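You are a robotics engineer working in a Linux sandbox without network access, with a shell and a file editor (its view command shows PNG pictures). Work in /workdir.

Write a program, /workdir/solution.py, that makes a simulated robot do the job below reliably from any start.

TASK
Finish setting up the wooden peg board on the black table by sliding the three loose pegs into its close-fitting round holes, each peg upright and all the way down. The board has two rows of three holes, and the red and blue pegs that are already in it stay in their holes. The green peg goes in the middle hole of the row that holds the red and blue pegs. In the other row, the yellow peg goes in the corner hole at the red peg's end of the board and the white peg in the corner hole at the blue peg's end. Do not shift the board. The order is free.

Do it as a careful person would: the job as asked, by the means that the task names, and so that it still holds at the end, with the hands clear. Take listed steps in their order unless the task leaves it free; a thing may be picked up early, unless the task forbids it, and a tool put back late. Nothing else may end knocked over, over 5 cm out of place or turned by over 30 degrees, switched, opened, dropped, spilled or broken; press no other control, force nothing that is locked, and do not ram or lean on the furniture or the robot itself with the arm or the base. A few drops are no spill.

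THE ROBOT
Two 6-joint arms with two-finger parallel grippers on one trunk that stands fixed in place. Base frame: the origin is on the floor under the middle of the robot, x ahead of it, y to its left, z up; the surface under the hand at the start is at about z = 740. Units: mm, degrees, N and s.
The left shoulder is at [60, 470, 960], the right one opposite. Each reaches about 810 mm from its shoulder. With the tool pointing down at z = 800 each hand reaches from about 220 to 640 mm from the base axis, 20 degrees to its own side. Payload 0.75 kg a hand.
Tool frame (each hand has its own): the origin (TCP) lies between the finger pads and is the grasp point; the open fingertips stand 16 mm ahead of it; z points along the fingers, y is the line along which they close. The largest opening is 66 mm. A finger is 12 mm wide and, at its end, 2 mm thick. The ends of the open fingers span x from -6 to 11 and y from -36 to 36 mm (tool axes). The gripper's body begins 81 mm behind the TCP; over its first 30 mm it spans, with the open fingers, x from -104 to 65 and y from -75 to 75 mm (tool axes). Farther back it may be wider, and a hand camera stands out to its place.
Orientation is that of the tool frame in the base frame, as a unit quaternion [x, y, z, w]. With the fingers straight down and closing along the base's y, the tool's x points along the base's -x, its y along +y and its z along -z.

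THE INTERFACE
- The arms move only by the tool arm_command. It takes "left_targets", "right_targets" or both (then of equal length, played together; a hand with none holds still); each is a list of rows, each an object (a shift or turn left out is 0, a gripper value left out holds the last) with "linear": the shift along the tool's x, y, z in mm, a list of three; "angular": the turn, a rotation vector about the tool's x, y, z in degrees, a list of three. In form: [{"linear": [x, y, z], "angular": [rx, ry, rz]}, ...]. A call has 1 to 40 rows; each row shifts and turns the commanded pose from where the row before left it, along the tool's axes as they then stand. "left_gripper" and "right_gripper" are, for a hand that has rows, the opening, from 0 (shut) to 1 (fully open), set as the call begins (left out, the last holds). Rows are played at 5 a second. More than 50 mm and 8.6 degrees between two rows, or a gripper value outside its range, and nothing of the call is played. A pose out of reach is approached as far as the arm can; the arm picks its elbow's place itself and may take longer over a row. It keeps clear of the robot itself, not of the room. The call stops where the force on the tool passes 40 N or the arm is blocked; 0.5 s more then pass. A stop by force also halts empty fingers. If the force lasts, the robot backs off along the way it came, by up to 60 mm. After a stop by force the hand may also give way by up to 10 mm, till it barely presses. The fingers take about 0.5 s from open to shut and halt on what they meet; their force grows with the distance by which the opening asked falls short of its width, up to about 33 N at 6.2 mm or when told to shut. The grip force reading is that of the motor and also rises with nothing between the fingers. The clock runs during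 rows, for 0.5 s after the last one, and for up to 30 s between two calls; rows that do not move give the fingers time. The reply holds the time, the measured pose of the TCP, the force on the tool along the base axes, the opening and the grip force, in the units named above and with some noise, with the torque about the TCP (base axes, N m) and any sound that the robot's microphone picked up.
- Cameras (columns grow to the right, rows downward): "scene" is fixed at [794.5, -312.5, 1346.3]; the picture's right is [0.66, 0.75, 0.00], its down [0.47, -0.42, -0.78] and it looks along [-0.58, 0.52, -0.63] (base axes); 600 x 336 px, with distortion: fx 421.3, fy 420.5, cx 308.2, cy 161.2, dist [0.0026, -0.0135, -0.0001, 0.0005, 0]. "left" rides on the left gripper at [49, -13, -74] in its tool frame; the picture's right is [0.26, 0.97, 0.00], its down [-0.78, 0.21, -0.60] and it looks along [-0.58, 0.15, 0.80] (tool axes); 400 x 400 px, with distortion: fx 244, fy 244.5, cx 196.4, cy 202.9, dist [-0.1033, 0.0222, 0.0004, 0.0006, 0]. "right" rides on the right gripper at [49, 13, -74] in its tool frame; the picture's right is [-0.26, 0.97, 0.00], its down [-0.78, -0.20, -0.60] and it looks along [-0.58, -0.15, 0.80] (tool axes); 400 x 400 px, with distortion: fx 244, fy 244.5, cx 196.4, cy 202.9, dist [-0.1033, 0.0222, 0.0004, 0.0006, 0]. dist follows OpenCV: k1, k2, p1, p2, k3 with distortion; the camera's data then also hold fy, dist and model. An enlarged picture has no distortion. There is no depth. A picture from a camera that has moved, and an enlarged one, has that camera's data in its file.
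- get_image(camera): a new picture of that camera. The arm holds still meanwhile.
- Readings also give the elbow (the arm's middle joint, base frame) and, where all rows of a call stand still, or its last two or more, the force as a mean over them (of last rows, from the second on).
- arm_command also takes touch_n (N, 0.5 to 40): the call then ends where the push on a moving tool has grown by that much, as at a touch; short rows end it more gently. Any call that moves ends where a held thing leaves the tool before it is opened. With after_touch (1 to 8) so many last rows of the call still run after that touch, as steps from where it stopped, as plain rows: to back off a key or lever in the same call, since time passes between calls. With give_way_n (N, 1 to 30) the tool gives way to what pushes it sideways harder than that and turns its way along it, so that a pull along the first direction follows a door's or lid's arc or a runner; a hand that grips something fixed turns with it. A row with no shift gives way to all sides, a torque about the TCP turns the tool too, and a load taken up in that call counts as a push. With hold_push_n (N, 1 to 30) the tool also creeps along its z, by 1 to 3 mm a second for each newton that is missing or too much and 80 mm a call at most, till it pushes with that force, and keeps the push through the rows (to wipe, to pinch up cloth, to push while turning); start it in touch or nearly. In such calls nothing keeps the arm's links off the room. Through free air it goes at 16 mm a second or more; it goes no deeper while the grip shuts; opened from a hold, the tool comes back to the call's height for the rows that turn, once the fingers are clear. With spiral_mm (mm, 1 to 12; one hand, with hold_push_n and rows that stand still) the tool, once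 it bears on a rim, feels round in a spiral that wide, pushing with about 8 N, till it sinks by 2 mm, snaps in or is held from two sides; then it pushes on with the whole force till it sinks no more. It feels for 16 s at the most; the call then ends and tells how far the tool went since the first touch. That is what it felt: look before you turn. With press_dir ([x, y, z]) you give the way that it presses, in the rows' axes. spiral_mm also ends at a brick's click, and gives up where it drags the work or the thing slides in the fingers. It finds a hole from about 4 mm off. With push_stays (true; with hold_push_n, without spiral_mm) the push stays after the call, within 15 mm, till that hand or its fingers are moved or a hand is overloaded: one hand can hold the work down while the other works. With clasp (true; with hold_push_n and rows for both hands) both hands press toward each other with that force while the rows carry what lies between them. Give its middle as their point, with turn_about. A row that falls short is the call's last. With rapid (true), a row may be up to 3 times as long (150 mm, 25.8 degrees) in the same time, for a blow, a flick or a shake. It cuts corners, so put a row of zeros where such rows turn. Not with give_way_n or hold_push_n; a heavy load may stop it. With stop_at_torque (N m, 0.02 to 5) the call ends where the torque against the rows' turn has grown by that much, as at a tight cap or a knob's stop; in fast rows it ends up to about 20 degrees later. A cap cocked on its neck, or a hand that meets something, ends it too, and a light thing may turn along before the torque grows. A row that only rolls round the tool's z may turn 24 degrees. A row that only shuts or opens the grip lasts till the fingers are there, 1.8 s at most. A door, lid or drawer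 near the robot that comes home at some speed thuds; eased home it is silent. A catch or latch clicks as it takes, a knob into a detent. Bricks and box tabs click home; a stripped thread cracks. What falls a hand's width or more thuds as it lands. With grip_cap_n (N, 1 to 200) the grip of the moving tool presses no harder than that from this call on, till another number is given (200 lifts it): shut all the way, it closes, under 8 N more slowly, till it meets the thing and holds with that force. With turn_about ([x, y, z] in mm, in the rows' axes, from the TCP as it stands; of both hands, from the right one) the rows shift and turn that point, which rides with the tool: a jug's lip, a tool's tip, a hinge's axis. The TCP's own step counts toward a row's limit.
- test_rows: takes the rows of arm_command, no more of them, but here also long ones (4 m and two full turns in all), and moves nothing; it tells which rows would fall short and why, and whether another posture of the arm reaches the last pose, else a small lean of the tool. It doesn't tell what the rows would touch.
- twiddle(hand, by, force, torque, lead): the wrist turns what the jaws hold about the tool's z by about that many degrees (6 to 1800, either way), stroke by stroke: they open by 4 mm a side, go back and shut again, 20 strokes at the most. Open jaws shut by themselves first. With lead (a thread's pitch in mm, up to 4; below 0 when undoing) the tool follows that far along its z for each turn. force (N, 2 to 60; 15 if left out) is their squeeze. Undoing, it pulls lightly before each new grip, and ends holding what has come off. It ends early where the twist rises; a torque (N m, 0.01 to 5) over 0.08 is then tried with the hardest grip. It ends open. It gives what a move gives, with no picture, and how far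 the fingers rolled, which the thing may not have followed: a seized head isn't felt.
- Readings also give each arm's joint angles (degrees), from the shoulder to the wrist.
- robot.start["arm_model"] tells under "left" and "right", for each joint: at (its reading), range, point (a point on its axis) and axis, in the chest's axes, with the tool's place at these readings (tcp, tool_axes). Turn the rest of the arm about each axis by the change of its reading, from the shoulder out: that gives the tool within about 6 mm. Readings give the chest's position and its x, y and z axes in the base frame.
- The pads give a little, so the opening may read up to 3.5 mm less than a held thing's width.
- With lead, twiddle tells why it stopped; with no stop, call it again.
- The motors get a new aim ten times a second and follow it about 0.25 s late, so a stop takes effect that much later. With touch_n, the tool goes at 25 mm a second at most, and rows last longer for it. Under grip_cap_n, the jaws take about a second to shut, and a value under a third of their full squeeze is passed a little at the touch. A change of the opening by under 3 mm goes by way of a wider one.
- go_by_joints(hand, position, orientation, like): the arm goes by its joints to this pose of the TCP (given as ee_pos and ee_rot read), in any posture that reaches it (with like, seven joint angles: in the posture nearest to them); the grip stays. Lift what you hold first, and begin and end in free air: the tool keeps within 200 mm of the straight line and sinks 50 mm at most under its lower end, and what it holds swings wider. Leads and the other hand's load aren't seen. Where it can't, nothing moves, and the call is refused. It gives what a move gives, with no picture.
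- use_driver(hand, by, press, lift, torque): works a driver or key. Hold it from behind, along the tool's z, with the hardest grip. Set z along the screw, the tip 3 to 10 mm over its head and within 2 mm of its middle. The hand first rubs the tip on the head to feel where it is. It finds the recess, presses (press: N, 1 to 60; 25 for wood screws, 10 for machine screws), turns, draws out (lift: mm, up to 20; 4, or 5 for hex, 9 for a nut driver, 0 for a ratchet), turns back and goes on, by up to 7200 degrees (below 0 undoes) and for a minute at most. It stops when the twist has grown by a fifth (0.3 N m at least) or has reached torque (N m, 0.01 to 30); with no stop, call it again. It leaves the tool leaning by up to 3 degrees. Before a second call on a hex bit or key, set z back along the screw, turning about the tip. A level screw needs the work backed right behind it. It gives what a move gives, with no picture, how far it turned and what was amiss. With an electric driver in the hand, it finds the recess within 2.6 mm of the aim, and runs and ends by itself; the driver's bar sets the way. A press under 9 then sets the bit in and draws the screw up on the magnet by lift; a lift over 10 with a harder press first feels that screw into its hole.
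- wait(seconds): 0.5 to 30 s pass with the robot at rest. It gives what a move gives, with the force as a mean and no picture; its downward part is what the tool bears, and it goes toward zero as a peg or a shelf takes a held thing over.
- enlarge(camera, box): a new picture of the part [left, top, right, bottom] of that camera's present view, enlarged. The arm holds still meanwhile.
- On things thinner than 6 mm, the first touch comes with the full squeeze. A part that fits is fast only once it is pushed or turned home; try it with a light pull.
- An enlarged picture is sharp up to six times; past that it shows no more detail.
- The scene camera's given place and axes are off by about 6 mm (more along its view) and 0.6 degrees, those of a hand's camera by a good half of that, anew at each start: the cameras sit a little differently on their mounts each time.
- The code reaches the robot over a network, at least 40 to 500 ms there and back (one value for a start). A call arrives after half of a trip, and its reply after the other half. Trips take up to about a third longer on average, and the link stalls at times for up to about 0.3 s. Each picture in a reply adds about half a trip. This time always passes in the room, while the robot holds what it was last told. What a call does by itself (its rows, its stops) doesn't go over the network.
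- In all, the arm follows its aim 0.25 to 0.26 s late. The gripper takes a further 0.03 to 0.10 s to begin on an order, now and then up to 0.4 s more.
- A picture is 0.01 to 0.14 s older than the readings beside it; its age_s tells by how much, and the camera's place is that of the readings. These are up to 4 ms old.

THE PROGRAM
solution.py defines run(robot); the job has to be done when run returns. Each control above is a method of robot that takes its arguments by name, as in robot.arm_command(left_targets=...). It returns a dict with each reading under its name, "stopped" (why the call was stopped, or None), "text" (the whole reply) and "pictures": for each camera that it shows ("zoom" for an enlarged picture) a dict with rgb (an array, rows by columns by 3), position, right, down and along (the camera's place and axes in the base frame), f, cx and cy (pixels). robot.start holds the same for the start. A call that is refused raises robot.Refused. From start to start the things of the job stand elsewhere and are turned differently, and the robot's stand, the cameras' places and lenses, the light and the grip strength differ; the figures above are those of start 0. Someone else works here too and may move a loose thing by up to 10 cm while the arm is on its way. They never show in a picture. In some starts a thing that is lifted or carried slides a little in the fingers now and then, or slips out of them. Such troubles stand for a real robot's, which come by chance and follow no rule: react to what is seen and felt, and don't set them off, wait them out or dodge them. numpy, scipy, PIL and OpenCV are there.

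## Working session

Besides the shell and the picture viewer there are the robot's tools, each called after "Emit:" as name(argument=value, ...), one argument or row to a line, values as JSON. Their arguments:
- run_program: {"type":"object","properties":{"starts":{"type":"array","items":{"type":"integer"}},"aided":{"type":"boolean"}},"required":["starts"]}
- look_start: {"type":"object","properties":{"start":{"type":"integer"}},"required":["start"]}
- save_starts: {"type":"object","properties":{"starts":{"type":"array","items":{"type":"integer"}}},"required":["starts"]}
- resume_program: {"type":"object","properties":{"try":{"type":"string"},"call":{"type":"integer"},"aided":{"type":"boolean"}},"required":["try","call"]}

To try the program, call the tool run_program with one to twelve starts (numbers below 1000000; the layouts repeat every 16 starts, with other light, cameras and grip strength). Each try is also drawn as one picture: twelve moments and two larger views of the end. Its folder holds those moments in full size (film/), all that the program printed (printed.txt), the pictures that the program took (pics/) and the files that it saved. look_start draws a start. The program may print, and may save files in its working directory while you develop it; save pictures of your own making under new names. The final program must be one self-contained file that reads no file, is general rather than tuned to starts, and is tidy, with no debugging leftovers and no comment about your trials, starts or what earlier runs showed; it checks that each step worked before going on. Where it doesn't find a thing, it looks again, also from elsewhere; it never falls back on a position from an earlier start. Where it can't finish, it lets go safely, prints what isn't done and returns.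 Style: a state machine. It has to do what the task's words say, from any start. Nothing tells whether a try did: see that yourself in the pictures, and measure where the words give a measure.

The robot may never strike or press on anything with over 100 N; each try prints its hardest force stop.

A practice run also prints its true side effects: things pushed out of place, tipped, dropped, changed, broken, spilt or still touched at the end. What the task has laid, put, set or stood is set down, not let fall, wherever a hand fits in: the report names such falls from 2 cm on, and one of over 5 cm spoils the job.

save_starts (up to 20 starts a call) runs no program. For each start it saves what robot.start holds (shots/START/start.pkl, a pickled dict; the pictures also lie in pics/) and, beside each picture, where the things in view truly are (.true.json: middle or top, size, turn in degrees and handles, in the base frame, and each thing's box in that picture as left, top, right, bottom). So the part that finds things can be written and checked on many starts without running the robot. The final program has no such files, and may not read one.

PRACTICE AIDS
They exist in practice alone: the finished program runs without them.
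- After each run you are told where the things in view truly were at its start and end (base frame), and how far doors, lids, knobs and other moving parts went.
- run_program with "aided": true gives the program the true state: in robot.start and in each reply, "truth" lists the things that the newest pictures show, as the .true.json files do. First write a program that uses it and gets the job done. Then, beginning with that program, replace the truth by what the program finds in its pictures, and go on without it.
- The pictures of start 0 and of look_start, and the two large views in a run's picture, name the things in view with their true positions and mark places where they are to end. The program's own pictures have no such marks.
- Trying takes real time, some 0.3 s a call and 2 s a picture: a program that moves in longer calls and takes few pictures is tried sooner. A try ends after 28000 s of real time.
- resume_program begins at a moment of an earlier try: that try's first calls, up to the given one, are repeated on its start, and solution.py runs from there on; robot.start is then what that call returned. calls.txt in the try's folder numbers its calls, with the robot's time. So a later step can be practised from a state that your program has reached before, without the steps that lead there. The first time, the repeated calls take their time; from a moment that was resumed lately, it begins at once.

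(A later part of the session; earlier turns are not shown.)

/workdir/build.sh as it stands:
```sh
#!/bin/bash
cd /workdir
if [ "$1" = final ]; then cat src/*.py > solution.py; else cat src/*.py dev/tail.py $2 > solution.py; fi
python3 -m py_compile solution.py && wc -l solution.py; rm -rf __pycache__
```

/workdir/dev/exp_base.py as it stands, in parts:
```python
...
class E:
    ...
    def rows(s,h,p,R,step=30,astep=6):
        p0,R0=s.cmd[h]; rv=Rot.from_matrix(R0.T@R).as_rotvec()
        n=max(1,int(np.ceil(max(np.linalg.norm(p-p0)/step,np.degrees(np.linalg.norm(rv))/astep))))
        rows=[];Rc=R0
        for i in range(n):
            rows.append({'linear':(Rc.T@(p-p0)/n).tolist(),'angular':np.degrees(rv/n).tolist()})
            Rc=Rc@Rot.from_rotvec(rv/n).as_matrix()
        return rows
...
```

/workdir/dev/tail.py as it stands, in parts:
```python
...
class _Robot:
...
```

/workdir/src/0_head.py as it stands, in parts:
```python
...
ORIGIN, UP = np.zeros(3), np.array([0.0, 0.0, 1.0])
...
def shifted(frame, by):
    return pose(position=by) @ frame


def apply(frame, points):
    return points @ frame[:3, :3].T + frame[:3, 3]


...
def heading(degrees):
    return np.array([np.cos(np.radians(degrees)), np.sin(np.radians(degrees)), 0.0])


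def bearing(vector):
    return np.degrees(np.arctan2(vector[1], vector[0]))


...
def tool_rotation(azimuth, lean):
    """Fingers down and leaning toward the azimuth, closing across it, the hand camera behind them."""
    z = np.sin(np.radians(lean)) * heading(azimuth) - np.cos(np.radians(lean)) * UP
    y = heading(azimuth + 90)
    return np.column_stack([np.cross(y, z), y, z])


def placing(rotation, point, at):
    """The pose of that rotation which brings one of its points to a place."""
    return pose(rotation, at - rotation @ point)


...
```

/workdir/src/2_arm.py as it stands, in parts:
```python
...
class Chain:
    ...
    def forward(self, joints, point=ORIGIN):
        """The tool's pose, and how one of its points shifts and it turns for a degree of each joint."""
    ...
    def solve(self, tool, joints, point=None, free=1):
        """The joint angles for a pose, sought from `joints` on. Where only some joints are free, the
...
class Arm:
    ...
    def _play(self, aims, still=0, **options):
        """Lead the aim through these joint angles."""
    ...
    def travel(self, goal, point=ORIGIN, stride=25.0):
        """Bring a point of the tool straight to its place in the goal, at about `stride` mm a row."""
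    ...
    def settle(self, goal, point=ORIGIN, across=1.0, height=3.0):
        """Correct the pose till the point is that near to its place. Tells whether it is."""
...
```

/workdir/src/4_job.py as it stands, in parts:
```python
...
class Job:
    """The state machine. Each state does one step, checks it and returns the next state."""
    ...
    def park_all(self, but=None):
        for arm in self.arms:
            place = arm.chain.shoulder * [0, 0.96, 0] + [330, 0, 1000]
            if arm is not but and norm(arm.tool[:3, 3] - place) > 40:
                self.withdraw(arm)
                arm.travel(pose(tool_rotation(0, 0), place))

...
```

```bash
cd /workdir; cat src/4_job.py; cat dev/tail.py; cat dev/ed.py; cat dev/ins.sh
```

```text
# ---------------------------------------------------------------- the job

class Job:
    """The state machine. Each state does one step, checks it and returns the next state."""

    def __init__(self, robot):
        self.robot = robot
        self.arms = [Arm(robot, side) for side in ("left", "right")]
        self.layout = Layout()
        self.scene_error = np.zeros(3)
        self.mirages, self.spots = [], []
        self.surveys, self.approaches, self.decisions = 0, dict.fromkeys(LOOSE, 0), 0
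        self.arm, self.inspector, self.board_seen = self.arms[0], None, False
        self.colour, self.grip, self.planned_grip = None, None, None
        self.taking, self.origin, self.putting, self.spot = None, None, None, None

    def run(self):
        state, mishaps = self.survey, 0
        for _ in range(MOST_STATES):
            try:
                state = state()
            except Interrupted as reason:
                print(f"A move was cut short: {reason}")
                state, mishaps = self.recover, mishaps + 1
            if state is None or mishaps > MOST_MISHAPS:
                break
        self.finish()

    def finish(self):
        """Let go of what is still held, get the hands clear and tell what is not done."""
        steps = [self.put_back, self.set_down, self.release] if self.gripping() else []
        for step in [*steps, self.park_all]:
            try:
                step()
            except Interrupted as reason:
                print(f"A move was cut short: {reason}")
        for colour in self.layout.missing():
            print(f"Not done: the {colour} peg is not in its hole.")

    # ------------------------------------------------------------ states

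    def survey(self):
        """With the arms out of the way, find the board and the loose pegs."""
        self.surveys += 1
        if self.surveys > MOST_SURVEYS:
            return None
        self.park_all()
        layout = self.layout
        layout.loose, board, self.inspector = {}, None, None
        for view in self.overviews():
            board = board or find_board(view, layout.seated)
            layout.board = board or layout.board
            self.note_pegs(view, [colour for colour in layout.missing() if colour not in layout.loose])
            if board and len(layout.loose) == len(layout.missing()):
                break
        return self.survey if layout.board is None else self.choose

    def choose(self):
        """Take the next peg for which there is a way, once that arm has inspected the board."""
        layout = self.layout
        wanted = [colour for colour in layout.missing() if self.approaches[colour] < MOST_APPROACHES]
        for colour in sorted((colour for colour in wanted if colour in layout.loose), key=layout.in_order):
            frame = layout.loose[colour]
            blocked = layout.in_order(colour) and not layout.has_room(layout.board.mouth(colour), colour)
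            plan = not blocked and (self.direct_plan(colour, frame) or self.relay_plan(colour, frame))
            if plan:
                self.colour, (_, self.arm, self.grip, self.taking) = colour, plan
                return self.approach if self.arm is self.inspector else self.inspect
        if self.inspector is None:
            self.arm = max(self.arms, key=lambda arm: arm.chain.spare_reach(self.board_lookout(arm)))
            return self.inspect
        return self.survey if wanted else None

    def inspect(self):
        """Measure the board from above, see which pegs are home and renew the places of the others."""
        arm, layout = self.arm, self.layout
        self.park_all(but=arm)
        self.withdraw(arm)
        arm.set_opening(FULL_OPENING)
        arm.travel(self.board_lookout(arm))
        view = arm.look()
        if not self.see_board(view):
            return self.survey
        self.inspector, board, filled = arm, layout.board, layout.seated
        layout.seated = [*FIXED, *(colour for colour in LOOSE if sits_in(view, board, colour, colour, filled))]
        layout.loose = {colour: frame for colour, frame in layout.loose.items() if colour not in layout.seated}
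        if layout.missing():
            self.check_scene()
            self.note_pegs(view, [colour for colour in layout.missing() if colour not in layout.loose])
        for colour, hole in itertools.product(layout.missing(), HOLE_OF):
            if hole not in (colour, *layout.seated) and sits_in(view, board, hole, colour, layout.seated):
                layout.loose[colour] = board.seat(hole)
        return self.choose

    def approach(self):
        """Come down on the peg along the fingers, looking at it on the way."""
        arm, colour = self.arm, self.colour
        self.approaches[colour] += 1
        arm.set_opening(PICK_OPENING)
        for back, allowed in ((115, 35), (50, 10), (0, 5)):
            goal = self.taking @ pose(position=-back * UP)
            arm.travel(goal, stride=25 if back > 50 else 12)
            expected = self.taking @ self.grip
            frame = self.see_peg(arm.look(), expected)
            if frame is None:
                self.mirages.append((colour, middle(expected)))
                return self.survey
            self.layout.loose[colour] = frame
            if norm(middle(frame) - middle(expected)) > allowed or angle_between(frame[:3, 2], expected[:3, 2]) > 20:
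                self.withdraw(arm)
                return self.choose
            self.taking = self.holding(frame, self.taking)
        return self.grasp

    def grasp(self):
        arm, layout = self.arm, self.layout
        arm.settle(self.taking, PINCH, across=1.2, height=3.0)
        self.grip = inv(arm.tool) @ layout.loose[self.colour]
        self.grip[1, 3] -= middle(self.grip)[1]
        self.taking, self.decisions = arm.tool, 0
        arm.set_opening(0)
        self.origin = layout.loose.pop(self.colour)
        place = middle(self.origin)
        if not self.gripping():
            return self.recover
        if layout.level_at(place) == TABLE_Z:
            self.spots.append(np.append(place[:2], TABLE_Z))
        return self.lift

    def lift(self):
        """Raise the peg clear of the board's top, and see how it sits in the fingers."""
        rise = CARRY_Z + PEG_RADIUS * (not stands(self.peg())) - self.peg()[2, 3]
        if rise > 4:
            self.arm.slide(rise * UP, self.grip[:3, 3])
        return self.decide if self.watch() else self.recover

    def decide(self):
        """Held as it is, the peg goes into its hole, or else on to the table to be taken anew, or else back."""
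        layout, colour = self.layout, self.colour
        self.decisions += 1
        self.planned_grip, self.spot, self.putting = self.grip, None, None
        if self.decisions <= 6 and angle_between(self.grip[:3, 2], -UP) < LEANS[-1] + 8:
            self.putting = self.into_hole(self.arm, colour, self.grip)[1]
        if self.putting is None and self.decisions <= 9:
            _, self.spot, self.putting = self.best_spot(self.arm, colour, self.grip, self.free_spots(colour))
        if self.putting is None:
            return self.put_back
        return self.carry if stands(self.peg()) else self.turn_up

    def turn_up(self):
        """High above the other things, bring a peg that lay upright."""
        arm, centre = self.arm, middle(self.grip)
        arm.travel(shifted(arm.tool, (TURNING_Z - middle(self.peg())[2]) * UP), centre, stride=12)
        place = self.layout.board.mouth(self.colour) if self.spot is None else self.spot
        arm.travel(placing(self.putting[:3, :3], centre, np.append(place[:2], TURNING_Z)), centre, stride=12)
        return self.decide if self.watch() else self.recover

    def carry(self):
        """Take the peg to its place leg by leg, low over the table and round the other pegs."""
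        arm = self.arm
        for _ in range(12):
            foot, here = self.grip[:3, 3], self.peg()[:3, 3]
            place = np.append((self.layout.board.mouth(self.colour) if self.spot is None else self.spot)[:2], CARRY_Z)
            final = self.holding(pose(position=place), self.putting)
            if norm((place - here)[:2]) < 8 and norm(difference(final, arm.tool)[3:]) < 8:
                if self.spot is None:
                    return self.align
                self.putting = self.holding(pose(position=self.spot), arm.tool)
                return self.set_down
            way = self.layout.route(np.append(here[:2], CARRY_Z), place, self.colour)
            legs = norm(np.diff(way, axis=0), axis=1) + 0.01
            length = min(legs[0], 90.0)
            turning = turn(difference(final, arm.tool)[3:] * length / legs.sum())
            corner = way[0] + (way[1] - way[0]) * length / legs[0]
            arm.travel(placing(turning @ arm.tool[:3, :3], foot, corner), foot, stride=12)
            if not self.watch():
                return self.recover
            if self.has_slid():
                break
        return self.lift

    def align(self):
        """Bring the peg's foot just over the hole, till the camera finds no more to correct."""
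        arm = self.arm
        for attempt in range(5):
            hover = pose(position=self.layout.board.mouth(self.colour) + HOVER_GAP * UP)
            arm.settle(self.holding(hover, arm.tool), self.grip[:3, 3], across=0.5, height=3.0)
            if not self.watch():
                return self.recover
            miss = norm(self.way_to_hole()[:2])
            if self.has_slid() or miss > 12 or not self.board_seen:
                break
            if miss < 0.6 + 0.1 * attempt and angle_between(self.peg()[:3, 2], UP) < 2.8:
                return self.insert
        return self.lift

    def insert(self):
        """Slide the peg just into the hole's mouth and, if it goes in, on to the bottom."""
        for depth in (ENTRY_DEPTH, HOLE_DEPTH - 0.5, HOLE_DEPTH, HOLE_DEPTH + 2):
            self.arm.slide(self.way_to_hole() - depth * UP, self.grip[:3, 3])
            if not self.watch():
                return self.recover
            if self.way_to_hole()[2] > HOLE_DEPTH - 3.5:
                self.layout.seated.append(self.colour)
                return self.release
            if self.way_to_hole()[2] < 2.5 or norm(self.way_to_hole()[:2]) > 3:
                break
        return self.lift

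    def put_back(self):
        """Bring the peg over the place that it was taken from."""
        self.arm.travel(shifted(self.arm.tool, max(FREE_Z - self.arm.tool[2, 3], 0) * UP), stride=12)
        self.putting = self.holding(self.origin, self.taking)
        self.arm.travel(shifted(self.putting, (FREE_Z - self.putting[2, 3]) * UP), stride=12)
        return self.set_down

    def set_down(self):
        """Lower the peg till it is on the table."""
        foot = self.grip[:3, 3]
        self.arm.settle(shifted(self.putting, 12 * UP), foot, across=4.0, height=4.0)
        if not self.watch():
            return self.recover
        for _ in range(4):
            gap = apply(self.peg(), PEG)[:, 2].min() - self.layout.level_at(middle(self.peg()))
            if gap < 1.5 or self.arm.slide(-max(gap, 3.5) * UP, foot) < 1:
                break
        self.layout.loose[self.colour] = resting(self.peg())
        return self.release

    def release(self):
        self.arm.set_opening(max(PLACE_OPENING, self.arm.opening + 12))
        self.withdraw(self.arm)
        return self.inspect

    def recover(self):
        """After a mishap: go on with a peg that is still held, or else let go and look anew."""
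        if self.gripping():
            return self.lift
        return self.survey if self.layout.board is None else self.release

    # ------------------------------------------------------------ moving and holding

    def withdraw(self, arm):
        height = FREE_Z - arm.tool[2, 3]
        if height > 12:
            arm.travel(shifted(arm.tool, height * UP), stride=12)

    def park_all(self, but=None):
        for arm in self.arms:
            place = arm.chain.shoulder * [0, 0.96, 0] + [330, 0, 1000]
            if arm is not but and norm(arm.tool[:3, 3] - place) > 40:
                self.withdraw(arm)
                arm.travel(pose(tool_rotation(0, 0), place))

    def board_lookout(self, arm):
        centre = self.layout.board.frame[:3, 3]
        for lean in range(5, 50, 5):
            tool = placing(tool_rotation(bearing(centre - arm.chain.shoulder), lean), np.array([-14, 0, 185]), centre)
            if arm.chain.spare_reach(tool) > 30:
                break
        return tool

    def gripping(self):
        return 13 < self.arm.opening < 23

    def peg(self):
        return self.arm.tool @ self.grip

    def way_to_hole(self):
        """From the held peg's foot to the middle of its hole's rim."""
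        return self.layout.board.mouth(self.colour) - self.peg()[:3, 3]

    def has_slid(self):
        change = difference(self.grip, self.planned_grip)
        return norm(change[:3]) > 7 or angle_between(self.grip[:3, 2], self.planned_grip[:3, 2]) > 8

    def holding(self, frame, like):
        """The tool pose, turned as little as can be from `like`, that has the gripped peg at `frame`."""
        rotation = turn_onto(like[:3, :3] @ self.grip[:3, 2], frame[:3, 2]) @ like[:3, :3]
        return placing(rotation, self.grip[:3, 3], frame[:3, 3])

    # ------------------------------------------------------------ planning

    def into_hole(self, arm, colour, grip):
        """(cost, tool pose) to have a peg in its hole with that grip."""
        layout = self.layout
        if not layout.has_room(layout.board.mouth(colour), colour):
            return np.inf, None
        return layout.best_tool(arm.chain, colour, layout.board.seat(colour), grip, PLACE_OPENING)

    def direct_plan(self, colour, frame):
        """(cost, arm, grip, tool pose) to take a standing peg so that it can go straight into its hole."""
        plans = []
        for arm, lean in itertools.product(self.arms, LEANS if stands(frame) else ()):
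            grip = grip_at(lean)
            cost, tool = self.layout.best_tool(arm.chain, colour, frame, grip, PICK_OPENING)
            if tool is not None:
                cost = 0.5 * cost + self.into_hole(arm, colour, grip)[0] + 0.25 * lean + 2 * (arm is not self.inspector)
                plans.append((cost, arm, grip, tool))
        return cheapest(plans)

    def relay_plan(self, colour, frame):
        """(cost, arm, grip, tool pose) to take a peg so that it can be stood in a better place."""
        spots, plans = self.free_spots(colour, middle(frame)), []
        ends = [frame] if stands(frame) else [frame, other_way_up(frame)]
        for arm, end, lean in itertools.product(self.arms, ends, (15, 30, 45, 55) if stands(frame) else (55, 65)):
            grip = grip_at(lean)
            cost, tool = self.layout.best_tool(arm.chain, colour, end, grip, PICK_OPENING)
            if tool is not None:
                plans.append((cost + self.best_spot(arm, colour, grip, spots)[0] + 0.1 * lean, arm, grip, tool))
        return cheapest(plans)

    def free_spots(self, colour, *more):
        """Places on the table where pegs have been, and from which this one could be taken again."""
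        layout = self.layout
        spots = [np.append(place[:2], TABLE_Z) for place in (*self.spots, *more)]
        spots = [spot for spot in spots if layout.board.distance(spot) > 20 and layout.has_room(spot, colour)]
        return [spot for spot in spots if self.direct_plan(colour, pose(position=spot))] or spots

    def best_spot(self, arm, colour, grip, spots):
        """(cost, place, tool pose) to stand a peg on one of the spots with that grip."""
        options = [(np.inf, None, None)]
        for rank, spot in enumerate(spots):
            cost, tool = self.layout.best_tool(arm.chain, colour, pose(position=spot), grip, PICK_OPENING)
            options.append((cost + 2 * rank + 0.1 * max(0, 60 - self.layout.board.distance(spot)), spot, tool))
        return min(options, key=lambda option: option[0])

    # ------------------------------------------------------------ looking

    def scene(self):
        view = View(self.robot.get_image(camera="scene")["pictures"]["scene"])
        view.camera = shifted(view.camera, -self.scene_error)
        return view

    def overviews(self):
        """The scene camera's view, then the hand cameras' from several places."""
        yield self.scene()
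        for arm in self.arms:
            self.park_all(but=arm)
            side = np.sign(arm.chain.shoulder[1])
            for x, y in ((290, 260), (290, 20), (470, 120), (470, 300)):
                arm.travel(pose(tool_rotation(0, 0), [x, side * y, 980]))
                yield arm.look()

    def note_pegs(self, view, colours):
        for colour in colours:
            for frame in self.layout.candidates(view, colour):
                if sum(name == colour and norm(place - middle(frame)) < 30 for name, place in self.mirages) < 2:
                    self.layout.loose[colour] = frame
                    break

    def check_scene(self):
        """Learn the scene camera's error from the measured board, and renew the loose pegs' places."""
        view = self.scene()
        board = find_board(view, self.layout.seated)
        if board is not None:
            error = (board.frame - self.layout.board.frame)[:3, 3] * [1, 1, 0]
            self.scene_error += error
            view.camera = shifted(view.camera, -error)
        self.note_pegs(view, self.layout.missing())

    def see_board(self, view, others=(), fresh=False):
        """Measure the board in a hand's view. Tells whether it was there."""
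        layout = self.layout
        board, match = match_board(view, layout.board, layout.seated, others, reach=12.0 if fresh else 36.0)
        if match < 0.5:
            board, fresh = find_board(view, layout.seated), False
        if board is None:
            return False
        fresh = bool(fresh and norm((board.frame - layout.board.frame)[:3, 3]) < 8)
        guesses = [(layout.board, (2.0, 0.5))] * fresh + [(board, (6.0, 3.0))]
        for guess, doubt in guesses:
            board, agreement = fit_board(view, guess, layout.seated, others, doubt)
            if agreement > 0.65 and angle_between(board.frame[:3, 2], UP) < 10:
                layout.board = board.moved(self.arm.level(view, board.frame, BOARD_Z))
                return True
        return False

    def see_peg(self, view, expected):
        """The pose of the chosen peg in a hand's view, or None."""
        layout, fits = self.layout, []
        others = [apply(frame, PEG) for frame in layout.pegs(but=self.colour)]
        for guess in [expected, *layout.candidates(view, self.colour)[:4]]:
            fits.append(fit_peg(view, self.colour, guess, around(view, guess, 6.0), (5.0, 2.0),
                                in_front(view, others, guess), layout.sunk(guess)))
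            if fits[-1][1] > 0.85:
                break
        frame, agreement = max(fits, key=lambda fit: fit[1])
        if agreement < 0.5:
            return None
        return resting(other_way_up(frame) if frame[:3, 2] @ expected[:3, 2] < 0 and not stands(frame) else frame)

    def watch(self):
        """Measure the peg in the fingers, and the board if it is in view. Tells whether the peg is there."""
        if not self.gripping():
            return False
        view = self.arm.look()
        peg = view.tool @ self.grip
        frame, agreement = fit_peg(view, self.colour, peg, in_fingers(view, peg), (1.5, 3.0), (), self.layout.sunk(peg))
        if agreement > 0.45:
            self.grip = inv(view.tool) @ frame
        near = self.layout.board.distance(peg[:3, 3]) < 80
        self.board_seen = near and self.see_board(view, [apply(view.tool @ self.grip, PEG)], fresh=True)
        return self.gripping()


def cheapest(plans):
    return min((plan for plan in plans if plan[0] < np.inf), key=lambda plan: plan[0], default=None)


def run(robot):
    Job(robot).run()


# ======== development hooks
import pickle as _pk, time as _tm, traceback as _tb
np.set_printoptions(suppress=True, linewidth=220, precision=1)
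_LOG = []; _T = [0.0]; _CUR = [None]; _LINES = []
def _say(*a):
    _LINES.append(f"[{_T[0]:.0f}] " + " ".join(str(x) for x in a))
def _vd(v):
    if not hasattr(v, "_id"):
        v._id = len(_LOG); _LOG.append(("view", dict(rgb=v.rgb, focal=v.focal, centre=v.centre, dist=v.distortion, camera=v.camera.copy(), tool=None if v.tool is None else v.tool.copy(), opening=v.opening)))
    return v._id
def _plain(x):
    if isinstance(x, Board): return ("Board", x.frame.copy(), x.red_side)
    if isinstance(x, (list, tuple)): return [_plain(y) for y in x]
    return x.copy() if isinstance(x, np.ndarray) else x
def _wrapf(name, fmt):
    f = globals()[name]
    def g(view, *a, **k):
        i = _vd(view); cam = view.camera.copy(); pa = _plain([None if isinstance(x, np.ndarray) and x.ndim == 3 else x for x in a]); r = f(view, *a, **k)
        _LOG.append((name, dict(view=i, camera=cam, args=pa, kw=k, res=_plain(r), state=_CUR[0], t=_T[0])))
        _say("   ", name, f"v{i}", fmt(a, r)); return r
    globals()[name] = g
_wrapf("fit_peg", lambda a, r: f"{a[0]} {r[0][:3,3]} d{r[0][:3,3]-a[1][:3,3]} ax{np.degrees(r[0][:2,2])} ag {r[1]:.2f}")
_wrapf("fit_board", lambda a, r: f"{r[0].frame[:3,3]} n{np.degrees(r[0].frame[:2,2])} yaw {bearing(r[0].frame[:3,0]):.1f} ag {r[1]:.2f}")
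_wrapf("find_board", lambda a, r: None if r is None else r.frame[:3, 3])
def _wraps(name):
    f = getattr(Job, name)
    def g(self):
        _CUR[0] = name
        _say(name, self.colour, self.arm and self.arm.side, "" if self.arm is None else f"tcp {self.arm.tool[:3,3]} w {self.arm.opening}", "" if self.grip is None else f"grip {self.grip[:3,3]} {angle_between(self.grip[:3,2],-UP):.1f}")
        if name in ("insert", "release") and self.spot is None and self.gripping():
            peg = self.arm.tool @ self.grip
            _say("    foot-mouth", peg[:3, 3] - self.layout.board.mouth(self.colour), "tilt", np.degrees(peg[:2, 2]))
            for extra in _EXTRA: extra(self, name)
        if name == "choose": _say("    loose", {c: (middle(f).round().tolist(), "up" if stands(f) else "LYING") for c, f in self.layout.loose.items()}, self.layout.seated[2:])
        if len(_STATES) > 250: raise RuntimeError("DEV STATE LIMIT")
        _STATES.append(name); return f(self)
    g.__name__ = name; setattr(Job, name, g)
_STATES = []; _EXTRA = []
for _n in [n for n in "survey inspect choose approach grasp lift decide carry align insert set_down release recover finish turn_up put_back sweep".split() if hasattr(Job, n)]: _wraps(_n)
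def _wrapa(name):
    f = getattr(Arm, name)
    def g(self, goal, point=ORIGIN, *a, **k):
        p0 = apply(self.tool, point); u = heading(bearing(p0 - self.chain.shoulder)); B = np.array([u, np.cross(UP, u), UP]); q0 = self.joints
        r = f(self, goal, point, *a, **k); p1 = apply(self.tool, point)
        want = p0 + goal if name == "slide" else apply(goal, point)
        ang = "" if name == "slide" else difference(goal, self.tool)[3:]
        _say("      ~", name, "want", B @ (want - p0), "err", B @ (p1 - want), ang, "b", " ".join("%.1f" % x for x in self.bias), "tr %.2f" % self.trail[1], "F%.0f" % norm(_LOG[-1][1].get("rep", {}).get(self.side + "_ft_force", [0])))
        _LOG.append(("move", dict(name=name, state=_CUR[0], want=B @ (want - p0), err=B @ (p1 - want), dq=self.joints - q0, lead=self.aim - self.joints)))
        return r
    setattr(Arm, name, g)
for _n in ("travel", "trim", "slide"): _wrapa(_n)
class _Robot:
    def __init__(s, r): s._r = r; s.start = r.start; s.Refused = r.Refused; s.n = 0; s.np = 0; s.t0 = _tm.time()
    def __getattr__(s, name):
        f = getattr(s._r, name)
        def g(**k):
            s.n += 1
            if s.n > 700 or _tm.time() - s.t0 > 700: raise RuntimeError("DEV LIMIT")
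            try: rep = f(**k)
            except s.Refused as e:
                _say("REFUSED", s.n, e); _LOG.append(("refused", dict(kw=k))); raise
            _T[0] = rep.get("t", _T[0]); s.np += bool(rep.get("pictures"))
            _LOG.append(("call", dict(name=name, kw=k, n=s.n, state=_CUR[0], rep={a: b for a, b in rep.items() if a not in ("pictures",)})))
            if rep.get("stopped"): _say("STOPPED", s.n, rep["stopped"])
            return rep
        return g
_run = run
def run(robot):
    r = _Robot(robot); t0 = _tm.time(); _LOG.append(('start', robot.start))
    try: _run(r)
    except Exception: print(_tb.format_exc()[-1500:])
    _pk.dump(_LOG, open("log.pkl", "wb")); open("trace.txt", "w").write("\n".join(_LINES) + "\n")
    short = dict(survey="S", inspect="i", choose="", approach="A", grasp="G", lift="L", carry="c", align="a", insert="I", set_down="D", release="R ", recover="!!", finish="F", decide="", turn_up="T", put_back="P")
    print("".join(short.get(x, x) for x in _STATES), f"| calls {r.n} pics {r.np} t {_T[0]:.0f} real {_tm.time()-t0:.0f}")
def sub(f,a,b):
    s=open(f).read();assert s.count(a)==1,(f,s.count(a),a[:60]);open(f,'w').write(s.replace(a,b))
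def between(f,a,b,new):
    s=open(f).read();i=s.index(a);j=s.index(b,i) if b else len(s);open(f,'w').write(s[:i]+new+s[j:])
H,V,A,L,J=['/workdir/src/'+n for n in ('0_head.py','1_vision.py','2_arm.py','3_layout.py','4_job.py')]
#!/bin/bash
for r in "$@"; do echo "== $r"; awk '/\] insert/{p=1;print substr($0,1,130);next} /\] (lift|release|recover)/{p=0} p&&/foot-mouth|slide|fit_/{print substr($0,8,150)}' runs/$r/trace.txt | sed 's/  */ /g'; done
```

```bash
cd /workdir; dev/ins.sh 010_start2 010_start3 010_start4 010_start5; cat dev/q5.py; cat dev/rp3.py; cat dev/lib.py
```

```text
== 010_start2
[63] insert green left tcp [353.4 90.9 824.6] w 17.7 grip [17.3 0.3 47.4] 21.9
 foot-mouth [0. 0.2 8.1] tilt [ 0.4 -1.6]
 ~ slide want [ 0.2 -0.1 -15.1] err [-1. -0.2 -0.8] b -0.0 -0.2 0.3 0.3 0.1 -0.1 tr 1.15 F4
 fit_peg v76 green [353.7 89.7 757.7] d[ 0.4 -0.4 -0.6] ax[ 1.1 -2.6] ag 0.86
 fit_board v76 [329.6 90.9 766. ] n[-0.2 0. ] yaw -1.3 ag 1.00
 ~ slide want [ 0.4 -0.1 -11.1] err [-1.1 0.1 -0.9] b -0.0 -0.2 0.3 0.3 0.1 -0.1 tr 1.15 F5
 fit_peg v82 green [353.1 90.2 745.9] d[-0. -0.3 -0.1] ax[ 2.3 -2.4] ag 0.89
 fit_board v82 [329.1 91.4 766.2] n[-0.1 0.1] yaw -1.2 ag 1.00
[114] insert white left tcp [303.7 43. 824.6] w 17.7 grip [11.8 0.3 49.2] 15.1
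 foot-mouth [ 0. -0.2 8.1] tilt [ 0.3 -0.3]
 ~ slide want [ -0.2 0.1 -15.1] err [4.1 0.4 7. ] b -0.1 -0.6 0.0 0.6 -0.1 -0.3 tr 1.12 F10
 fit_peg v146 white [306.1 40.4 766.1] d[-1.1 1.9 0.1] ax[ 1.9 -2.7] ag 0.76
 fit_board v146 [329.4 89.9 765.9] n[ 0. -0.] yaw -1.1 ag 0.92
[127] insert white left tcp [303.7 44.4 824. ] w 17.7 grip [13.8 0.4 48.8] 18.9
 foot-mouth [ 0.3 -0.3 7.3] tilt [ 0.2 -0.2]
 ~ slide want [ -0.5 -0.1 -14.3] err [-1. -0.2 0. ] b -0.1 -0.6 -0.1 0.8 0.1 -0.6 tr 1.08 F11
 fit_peg v170 white [305.3 41.6 758.5] d[ 1. -1.1 -0.5] ax[ 0.1 -0.5] ag 0.89
 fit_board v170 [329.4 89.9 765.9] n[-0. -0.] yaw -1.2 ag 0.91
 ~ slide want [ -0.5 -0.2 -12.2] err [0.6 0. 1.3] b -0.1 -0.6 -0.1 0.8 0.1 -0.6 tr 1.08 F12
 fit_peg v176 white [304.9 41.7 747.6] d[-0.1 0.1 -0.1] ax[ 0.9 -0.6] ag 0.90
 fit_board v176 [329.3 89.9 766. ] n[ 0. -0.] yaw -1.2 ag 0.90
[177] insert yellow left tcp [304.9 137.6 825.2] w 17.9 grip [10.1 -0.1 50.7] 10.3
 foot-mouth [-0.1 -0.1 7.6] tilt [ 0.2 -0.1]
 ~ slide want [ -0. 0.2 -14.6] err [ 1.4 -0.1 1.3] b -0.1 -0.4 0.1 0.3 -0.0 -0.2 tr 0.99 F5
 fit_peg v237 yellow [304.4 140.5 760.1] d[-1. 2.9 0.1] ax[ 1.5 -4.4] ag 0.72
 fit_board v237 [328.3 90.9 765.8] n[-0.1 0. ] yaw -1.7 ag 0.97
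 ~ slide want [ 1.4 0.9 -14.2] err [-0.8 0.5 1.3] b -0.1 -0.4 0.1 0.3 -0.0 -0.2 tr 0.99 F0
 fit_peg v243 yellow [305.5 140.1 747.7] d[-0. -0.4 -0. ] ax[ 1.9 -4.1] ag 0.77
 fit_board v243 [328.6 90.8 765.1] n[-0.5 0.2] yaw -1.8 ag 0.97
== 010_start3
[53] insert green right tcp [305.9 66.1 822. ] w 17.4 grip [12.6 0.3 48.1] 14.8
 foot-mouth [-0.4 0.3 6.3] tilt [-0.1 0. ]
 ~ slide want [ -0.1 -0.5 -13.3] err [ 0.9 -0.9 5.1] b -0.1 -0.5 -0.3 0.1 0.2 -0.1 tr 1.18 F17
 fit_peg v68 green [305.8 65.5 764.7] d[-0.9 -0.4 0.3] ax[0.5 0.3] ag 0.65
 fit_board v68 [282.7 68.7 765.9] n[-0.3 -0.1] yaw -6.0 ag 1.00
[61] insert green right tcp [306.8 66.1 822.8] w 17.4 grip [12.6 0.3 48.1] 14.7
 foot-mouth [0.2 0.2 7.1] tilt [0.2 0.1]
 ~ slide want [ -0.3 0.1 -14.1] err [ 2.8 -0.4 7.1] b -0.1 -0.6 -0.3 0.2 0.1 -0.1 tr 1.19 F5
 fit_peg v86 green [307.6 67.8 766.5] d[ 0.2 -0.1 -0. ] ax[ 0. -0.2] ag 0.76
 fit_board v86 [282.7 68.6 766.1] n[ 0.1 -0. ] yaw -6.1 ag 1.00
[84] insert green right tcp [306.2 65.3 824.4] w 17.4 grip [12.5 0.1 48.1] 14.7
 foot-mouth [-0.4 -0.4 8.7] tilt [ 0.2 -0.1]
 ~ slide want [ 0.5 -0.2 -15.7] err [ 3. -0.1 6.2] b -0.1 -0.5 -0.2 0.3 -0.1 -0.1 tr 1.31 F3
 fit_peg v118 green [305.2 64.3 766. ] d[-2. -3.6 0.7] ax[2.7 4.6] ag 0.70
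 fit_board v118 [282.6 68.7 765.9] n[-0.1 -0.1] yaw -6.1 ag 1.00
[101] insert green right tcp [305.5 62.9 823.6] w 17.4 grip [16.6 -0.2 47.6] 23.5
 foot-mouth [-0.5 0.3 7.3] tilt [-0.3 0.5]
 ~ slide want [ -0.1 -0.6 -14.3] err [ 0.1 -0.6 0.6] b -0.0 -0.6 -0.0 0.1 -0.0 -0.1 tr 1.35 F2
 fit_peg v146 green [308.3 65.6 759.7] d[ 0.4 0.4 -0.1] ax[-0.3 0.6] ag 0.86
 fit_board v146 [283.9 68.3 766.2] n[-0.1 -0. ] yaw -6.7 ag 1.00
 ~ slide want [ -0.7 0.8 -12.7] err [-1. 0.5 -0.2] b -0.0 -0.6 -0.0 0.1 -0.0 -0.1 tr 1.35 F6
 fit_peg v152 green [306.1 64.7 746.3] d[ 0.3 0.3 -0.1] ax[0.4 1. ] ag 0.86
 fit_board v152 [281.8 67.3 766. ] n[0. 0.1] yaw -7.0 ag 1.00
[173] insert white right tcp [254.6 15.8 824.7] w 17.5 grip [ 7.7 -0.8 48.6] 10.6
 foot-mouth [0.2 0.5 9.6] tilt [ 0.2 -0.4]
 ~ slide want [ -0.5 0. -16.6] err [ 1.1 -0.7 4.4] b -0.1 -0.7 -0.1 0.3 0.2 -0.2 tr 1.10 F2
 fit_peg v237 white [255.3 16.7 763.6] d[-1.1 0.1 0.3] ax[ 0.9 -0.4] ag 0.72
 fit_board v237 [285.1 61.1 765.8] n[-0. 0.] yaw -6.4 ag 0.93
[194] insert white right tcp [254.2 15.9 823.5] w 17.5 grip [ 7.7 -0.7 48.5] 10.6
 foot-mouth [-0. 0.2 8.4] tilt [-0. -0.]
 ~ slide want [ -0.2 -0.1 -15.4] err [ 0.3 -0.7 2.6] b -0.1 -0.6 -0.1 0.4 0.2 -0.2 tr 1.14 F2
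 fit_peg v267 white [255.9 15.9 761.6] d[-0.2 0. 0. ] ax[0.1 0.2] ag 0.79
 fit_board v267 [285.1 61. 765.8] n[-0. 0.] yaw -6.4 ag 0.92
 ~ slide want [ -0.1 0.3 -15.3] err [2.8 0.1 5. ] b -0.1 -0.6 -0.1 0.4 0.2 -0.2 tr 1.14 F2
 fit_peg v273 white [257. 18.7 752. ] d[0.8 0.2 0.4] ax[-1.4 -0.8] ag 0.62
 fit_board v273 [285.7 62.8 766.1] n[ 0.1 -0.1] yaw -6.7 ag 0.88
 ~ slide want [-1.3 1. -5.8] err [ 1.6 -0. 4.3] b -0.1 -0.6 -0.1 0.4 0.2 -0.2 tr 1.14 F6
 fit_peg v279 white [255.2 19.6 750.2] d[-1.1 -0.2 -0.4] ax[ 0.2 -0.3] ag 0.84
 fit_board v279 [285.6 63.9 765.9] n[ 0.2 -0.1] yaw -7.0 ag 0.85
 ~ slide want [ 0.1 -0.1 -6. ] err [2.4 0.5 4. ] b -0.1 -0.6 -0.1 0.4 0.2 -0.2 tr 1.14 F16
 fit_peg v285 white [257.6 21.6 748.5] d[ 1.4 -0. 0.2] ax[-2.2 -0.6] ag 0.80
 fit_board v285 [290.5 61.6 760.6] n[-2.8 1.1] yaw -11.4 ag 0.23
[258] insert yellow left tcp [257. 123. 825.9] w 17.8 grip [10.7 -0.5 50.2] 11.4
 foot-mouth [ 0.1 -0.2 8.6] tilt [ 0.1 -0.6]
 ~ slide want [ -0.3 0. -15.6] err [-1.2 0.3 -0.7] b 0.1 -0.1 0.1 0.3 0.0 -0.1 tr 0.82 F5
 fit_peg v359 yellow [258.9 124. 758.1] d[ 1.8 -1. -0.4] ax[-1.1 -0.7] ag 0.81
 fit_board v359 [282.9 77.8 765.6] n[-0.4 0.2] yaw 1.8 ag 0.97
 ~ slide want [ -0.7 -0.9 -12.2] err [-0.5 1. -0.8] b 0.1 -0.1 0.1 0.3 0.0 -0.1 tr 0.82 F4
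 fit_peg v365 yellow [258.2 125.1 745.6] d[ 0.4 -0.2 -0.2] ax[-0.8 -1.3] ag 0.72
 fit_board v365 [282.4 78.3 765.4] n[-0.3 0.1] yaw 1.8 ag 0.97
== 010_start4
[60] insert green right tcp [406.9 -87.2 822.5] w 17.4 grip [ 9.5 0.3 48.2] 10.3
 foot-mouth [0.3 0.3 7.4] tilt [0.6 0.1]
 ~ slide want [ -0.4 0.1 -14.4] err [0.7 0.2 3.1] b 0.1 -0.8 0.1 0.6 0.2 -0.1 tr 1.12 F4
 fit_peg v75 green [406.4 -88. 762.1] d[ 0.5 0.1 -0.3] ax[0.5 0.6] ag 0.66
 fit_board v75 [381.8 -87.1 766.2] n[-0.1 -0.1] yaw -2.3 ag 1.00
 ~ slide want [ -1. -0.1 -15. ] err [0.1 0.2 2.9] b 0.1 -0.8 0.1 0.6 0.2 -0.1 tr 1.12 F7
 fit_peg v81 green [405.9 -88.6 749.4] d[ 0.3 -0.1 -0.2] ax[0.8 1.1] ag 0.77
 fit_board v81 [381.2 -87.6 765.8] n[-0.1 0. ] yaw -2.5 ag 1.00
[109] insert white right tcp [ 357.6 -136.8 823.4] w 17.6 grip [ 9.6 0.4 49.8] 11.5
 foot-mouth [0.5 0.1 6.6] tilt [0.7 0. ]
 ~ slide want [ -0.4 0.3 -13.6] err [0.8 0.3 0.3] b -0.0 -0.3 -0.3 0.6 -0.0 -0.5 tr 0.89 F2
 fit_peg v147 white [ 359.8 -135.6 759.6] d[ 2.4 1.1 -0.1] ax[-1.6 -0.9] ag 0.78
 fit_board v147 [383.2 -90.1 766.1] n[-0.3 -0.3] yaw -2.5 ag 0.94
[123] insert white right tcp [ 355.1 -138.5 825.4] w 17.6 grip [ 9.5 0.1 50.4] 12.0
 foot-mouth [-0.3 -0.2 8.1] tilt [ 0.3 -0. ]
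 ~ slide want [ 0.3 -0. -15.1] err [ 0.9 -0.2 1.3] b -0.0 -0.6 -0.2 0.8 0.0 -0.5 tr 1.02 F2
 fit_peg v169 white [ 359.4 -136.8 760.7] d[2.1 1.1 0.2] ax[-1.8 -1.5] ag 0.78
 fit_board v169 [382.6 -91.2 766.4] n[-0.3 -0.3] yaw -2.7 ag 0.94
[149] insert white right tcp [ 355.7 -138.8 825.5] w 17.6 grip [ 9.5 -0.1 50.4] 11.9
 foot-mouth [0.2 0.2 8.2] tilt [ 0.2 -0.6]
 ~ slide want [ -0.3 -0. -15.2] err [-0.4 -0.3 -0.2] b 0.0 -0.5 -0.1 0.5 0.3 -0.5 tr 1.04 F4
 fit_peg v199 white [ 359. -137.9 759.1] d[2.3 1.3 0.1] ax[-2.2 -1.7] ag 0.71
 fit_board v199 [382.2 -92.3 766.3] n[-0.3 -0.3] yaw -2.6 ag 0.94
[161] insert white right tcp [ 354. -141.1 823.9] w 17.6 grip [ 9.1 -0.1 50.3] 11.0
 foot-mouth [ 0. -0. 6.9] tilt [-0. -0.2]
 ~ slide want [ 0. 0. -13.9] err [ 1.3 -0.2 -0.6] b 0.1 -0.6 -0.1 0.9 0.1 -0.5 tr 1.09 F7
 fit_peg v219 white [ 358.4 -139.4 759.1] d[2.5 1.2 0.3] ax[-3.2 -1.7] ag 0.74
 fit_board v219 [381. -94.2 766. ] n[-0.3 -0.3] yaw -2.7 ag 0.94
[179] insert white right tcp [ 353.8 -141.5 823. ] w 17.6 grip [ 9.2 -0. 49.7] 10.5
 foot-mouth [-0.1 0.3 6.4] tilt [-0.2 -0.7]
 ~ slide want [ -0.1 -0.3 -13.4] err [0.4 0.5 0. ] b 0.1 -0.7 -0.1 0.6 0.2 -0.5 tr 1.10 F5
 fit_peg v243 white [ 354.9 -141.1 759.6] d[0.4 0.3 0. ] ax[-0.8 -0.7] ag 0.72
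 fit_board v243 [380.7 -94.6 765.3] n[-0.1 -0.3] yaw -2.7 ag 0.98
 ~ slide want [ -0.8 -0.5 -13.5] err [ 0.5 -0.3 0.8] b 0.1 -0.7 -0.1 0.6 0.2 -0.5 tr 1.10 F2
 fit_peg v249 white [ 355.7 -141.5 747.7] d[ 0.3 0.2 -0. ] ax[-1. -0.1] ag 0.84
 fit_board v249 [381.2 -95. 765.2] n[-0.3 -0.1] yaw -2.6 ag 0.97
[233] insert yellow right tcp [354. -48.5 824.4] w 17.9 grip [14.6 0.3 46.8] 21.0
 foot-mouth [-0.1 0.1 9.4] tilt [-0. -0.2]
 ~ slide want [ 0. -0.2 -16.4] err [ 0.2 0.1 -0.2] b 0.2 -0.9 0.1 0.8 0.3 -0.2 tr 1.20 F5
 fit_peg v320 yellow [356.9 -45.7 758.8] d[ 0.8 0.8 -0.3] ax[-0.3 -0.4] ag 0.91
 fit_board v320 [377.8 -95.4 766.2] n[0. 0.1] yaw -2.6 ag 0.89
 ~ slide want [ -1.7 -0. -11.9] err [-0.5 0.1 -1. ] b 0.2 -0.9 0.1 0.8 0.3 -0.2 tr 1.20 F3
 fit_peg v326 yellow [356.2 -46.9 745.6] d[ 0.3 -0. -0.1] ax[-0. 0.2] ag 0.95
 fit_board v326 [377.3 -96.5 765.7] n[0. 0.1] yaw -2.1 ag 0.88
== 010_start5
[56] insert green right tcp [355.4 68.8 826.9] w 17.5 grip [17.9 0. 48.6] 21.8
 foot-mouth [0.3 0.2 9.2] tilt [0. 0.]
 ~ slide want [ -0.3 0.2 -16.2] err [-1.1 0.8 -1.2] b 0.0 -1.1 0.5 -0.0 -0.5 0.3 tr 1.23 F6
 fit_peg v72 green [357.2 70.7 757.2] d[ 1.1 1.4 -0.3] ax[-0.6 -0.7] ag 0.75
 fit_board v72 [332.1 69.2 765.8] n[-0. -0.1] yaw 0.9 ag 1.00
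 ~ slide want [ -0.8 -0.1 -11.3] err [1.2 0.3 2.3] b 0.0 -1.1 0.5 -0.0 -0.5 0.3 tr 1.23 F11
 fit_peg v78 green [357.4 71. 748.5] d[ 0.1 -0.1 -0.2] ax[-0.6 -0.2] ag 0.81
 fit_board v78 [332.2 69.5 766.3] n[-0. -0.1] yaw 1.0 ag 1.00
[133] insert white right tcp [310.7 21.1 824.2] w 17.6 grip [11.3 -0.2 51.4] 12.7
 foot-mouth [ 0.7 -0.1 5.6] tilt [0.9 1.1]
 ~ slide want [ -0.2 0.7 -12.6] err [-0.5 0.6 -0.3] b -0.0 -0.8 0.3 -0.0 0.0 -0.1 tr 1.18 F11
 fit_peg v163 white [310.3 20.2 758.2] d[ 0.5 -0. -0.4] ax[1.1 1.9] ag 0.71
 fit_board v163 [332.9 68. 765.5] n[-0.4 -0.2] yaw 0.7 ag 0.91
 ~ slide want [ -0.2 0.1 -12.7] err [ 1.2 -0.1 1.7] b -0.0 -0.8 0.3 -0.0 0.0 -0.1 tr 1.18 F3
 fit_peg v169 white [310.6 20.9 748. ] d[-0.1 0.3 -0.1] ax[1.9 1.7] ag 0.76
 fit_board v169 [332.8 68. 765.8] n[-0.3 -0.2] yaw 0.8 ag 0.97
[208] insert yellow left tcp [303. 114.8 823.7] w 17.5 grip [ 8.7 -0.3 49.2] 12.1
 foot-mouth [ 0.2 -0.3 7.7] tilt [ 0.1 -0.1]
 ~ slide want [ -0.4 -0.1 -14.7] err [-0.2 -0.3 -0.3] b 0.1 -0.4 0.1 0.4 -0.0 -0.3 tr 0.89 F5
 fit_peg v257 yellow [303.9 114.4 758.8] d[-0.1 -0.1 0.1] ax[ 0.3 -0.5] ag 0.73
 fit_board v257 [326.2 65.5 764.8] n[-0.4 0.3] yaw -2.4 ag 0.97
 ~ slide want [ 0. 0.6 -13.9] err [1.4 0.5 0.5] b 0.1 -0.4 0.1 0.4 -0.0 -0.3 tr 0.89 F5
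 fit_peg v263 yellow [305.3 114.4 746.9] d[ 0.3 0. -0.1] ax[ 0.2 -1.3] ag 0.79
 fit_board v263 [326.8 65.3 765.4] n[-0.2 0.1] yaw -2.7 ag 0.97
exec(open('/workdir/dev/rp3.py').read())
ims=[]
for run_ in sys.argv[1:]:
  log=load(run_)
  for e in [e for k,e in log if k=='fit_board' and e['state']=='inspect']:
    v=mkview(log[e['view']][1],e['camera']);b=Board(*e['res'][0][1:]);filled=e['args'][1];o=''
    for colour in LOOSE:
        seat=b.seat(colour)
        others=in_front(v,standing_bodies(b,[n for n in filled if n!=colour]),seat)
        trials=variants(seat,ORIGIN,grid(span(1.2,.6),span(1.2,.6),np.arange(-2,22))@seat[:3,:3].T,[ORIGIN])
        fr,ag=fit_peg(v,colour,seat,trials,(.7,1.),others,HOLE_DEPTH)
        body=[apply(fr,SEATED_PEG)];shape=v.cover(body);spill=(v.masks[colour]&v.cover(body,12)&~v.cover(body,2)).sum()/shape.sum()
        if ag>0:o+=f' | {colour} ag {ag:.2f} {(inv(seat)@fr)[:3,3].round(1)} spill {spill:.2f} fill {(v.masks[colour]&shape).sum()/shape.sum():.2f}'
    print(e['view'],o)
    c=v.project(b.frame[:3,3]).astype(int);ims.append(overlay(v,[],(c[0]-100,c[1]-100,c[0]+100,c[1]+100),2))
save(ims[-8:],4)
exec(open('/workdir/dev/lib.py').read())
def load(run):
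    log=pickle.load(open(f'/workdir/runs/{run}/log.pkl','rb'))
    return log
def mkview(d,camera=None):
    cam=d['camera'] if camera is None else camera
    v=View(dict(rgb=d['rgb'],f=d['focal'][0],fy=d['focal'][1],cx=d['centre'][0],cy=d['centre'][1],dist=d['dist'],right=cam[:3,0],down=cam[:3,1],along=cam[:3,2],position=cam[:3,3]))
    v.tool,v.opening=d['tool'],d['opening'];return v
import os;os.environ['OMP_NUM_THREADS']='1';os.environ['OPENBLAS_NUM_THREADS']='1'
import glob,pickle,json,time,sys
exec(''.join(open(f).read() for f in sorted(glob.glob('/workdir/src/*.py'))))
np.set_printoptions(suppress=True,linewidth=200,precision=2)
def overlay(v,pts_list,box,k=4,gain=1.0,gamma=1.0):
    l,t,r,b=box;im=(255*np.clip(v.rgb[t:b,l:r]/255.*gain,0,1)**gamma).astype(np.uint8);im=cv2.resize(im,None,fx=k,fy=k,interpolation=cv2.INTER_CUBIC)
    for pts,col in pts_list:
        for p in v.project(pts): cv2.circle(im,tuple(np.round(((p-[l,t]+.5)*k-.5)*8).astype(int)),7,col,-1,cv2.LINE_AA,3)
    return im
def save(ims,cols=99,f='/workdir/dev/b.png'):
    ims=list(ims);cols=min(cols,len(ims));ims+=[ims[0]*0]*(-len(ims)%cols)
    cv2.imwrite(f,np.vstack([np.hstack(ims[i:i+cols]) for i in range(0,len(ims),cols)])[...,::-1])
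```

```bash
cd /workdir; cat > dev/x_creep.py <<'EOF'

def creep(arm, shift, point, step, out, share=0.5):
    chain = arm.chain
    here = chain.forward(arm.joints)[0]; p0 = apply(here, point)
    u = heading(bearing(p0 - chain.shoulder)); B = np.array([u, np.cross(UP, u), UP])
    free = arm.SHOULDER | arm.WRIST
    at = lambda s: chain.solve(shifted(here, shift * min(s / abs(shift[2]), 1)), arm.joints, point, free)
    done = 0.0; lead = None; rows = []
    for k in range(25):
        wanted = np.where(arm.SHOULDER, at(done + step), at(done + share * step))
        if lead is None: lead = arm.bias + 0.7 * arm.trail * np.clip((wanted - arm.joints) / 0.03, -1, 1)
        arm._play([np.where(free, wanted + lead, arm.aim)])
        lead = arm.aim - arm.joints
        p = apply(chain.forward(arm.joints, point)[0], point) - p0
        done = p[2] * np.sign(shift[2]); rows.append([*(B @ p), *lead[[1, 3, 4]]])
        if done > abs(shift[2]) - 1: break
    arm._play([np.where(free, arm.joints + arm.bias, arm.aim)])
    out.append(np.array(rows))
    r = np.array(rows)
    print(f" step {step} z", " ".join("%.1f" % x for x in r[:, 2])); print("    rad", " ".join("%.1f" % x for x in r[:, 0])); print("    tan", " ".join("%.1f" % x for x in r[:, 1]))
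    print("    ld1", " ".join("%.2f" % x for x in r[:, 3]))

def run(robot):
    robot = _Robot(robot); out = []
    job = Job(robot); job.park_all()
    for arm in job.arms:
        s = np.sign(arm.chain.shoulder[1]); foot = np.array([12., 0, 48])
        place = np.array([310, -s * 20, 850.])
        goal = placing(tool_rotation(bearing(place - arm.chain.shoulder) + 10, 15), foot, place)
        arm.travel(shifted(goal, 30 * UP)); print(arm.side)
        for step in (2.0, 3.0, 4.5):
            arm.settle(goal, foot, 0.5, 3.0)
            creep(arm, -27 * UP, foot, step, out)
        job.park_all()
    _pk.dump(out, open("out.pkl", "wb"))
EOF
./build.sh dev dev/x_creep.py
```

```text
1427 solution.py
```

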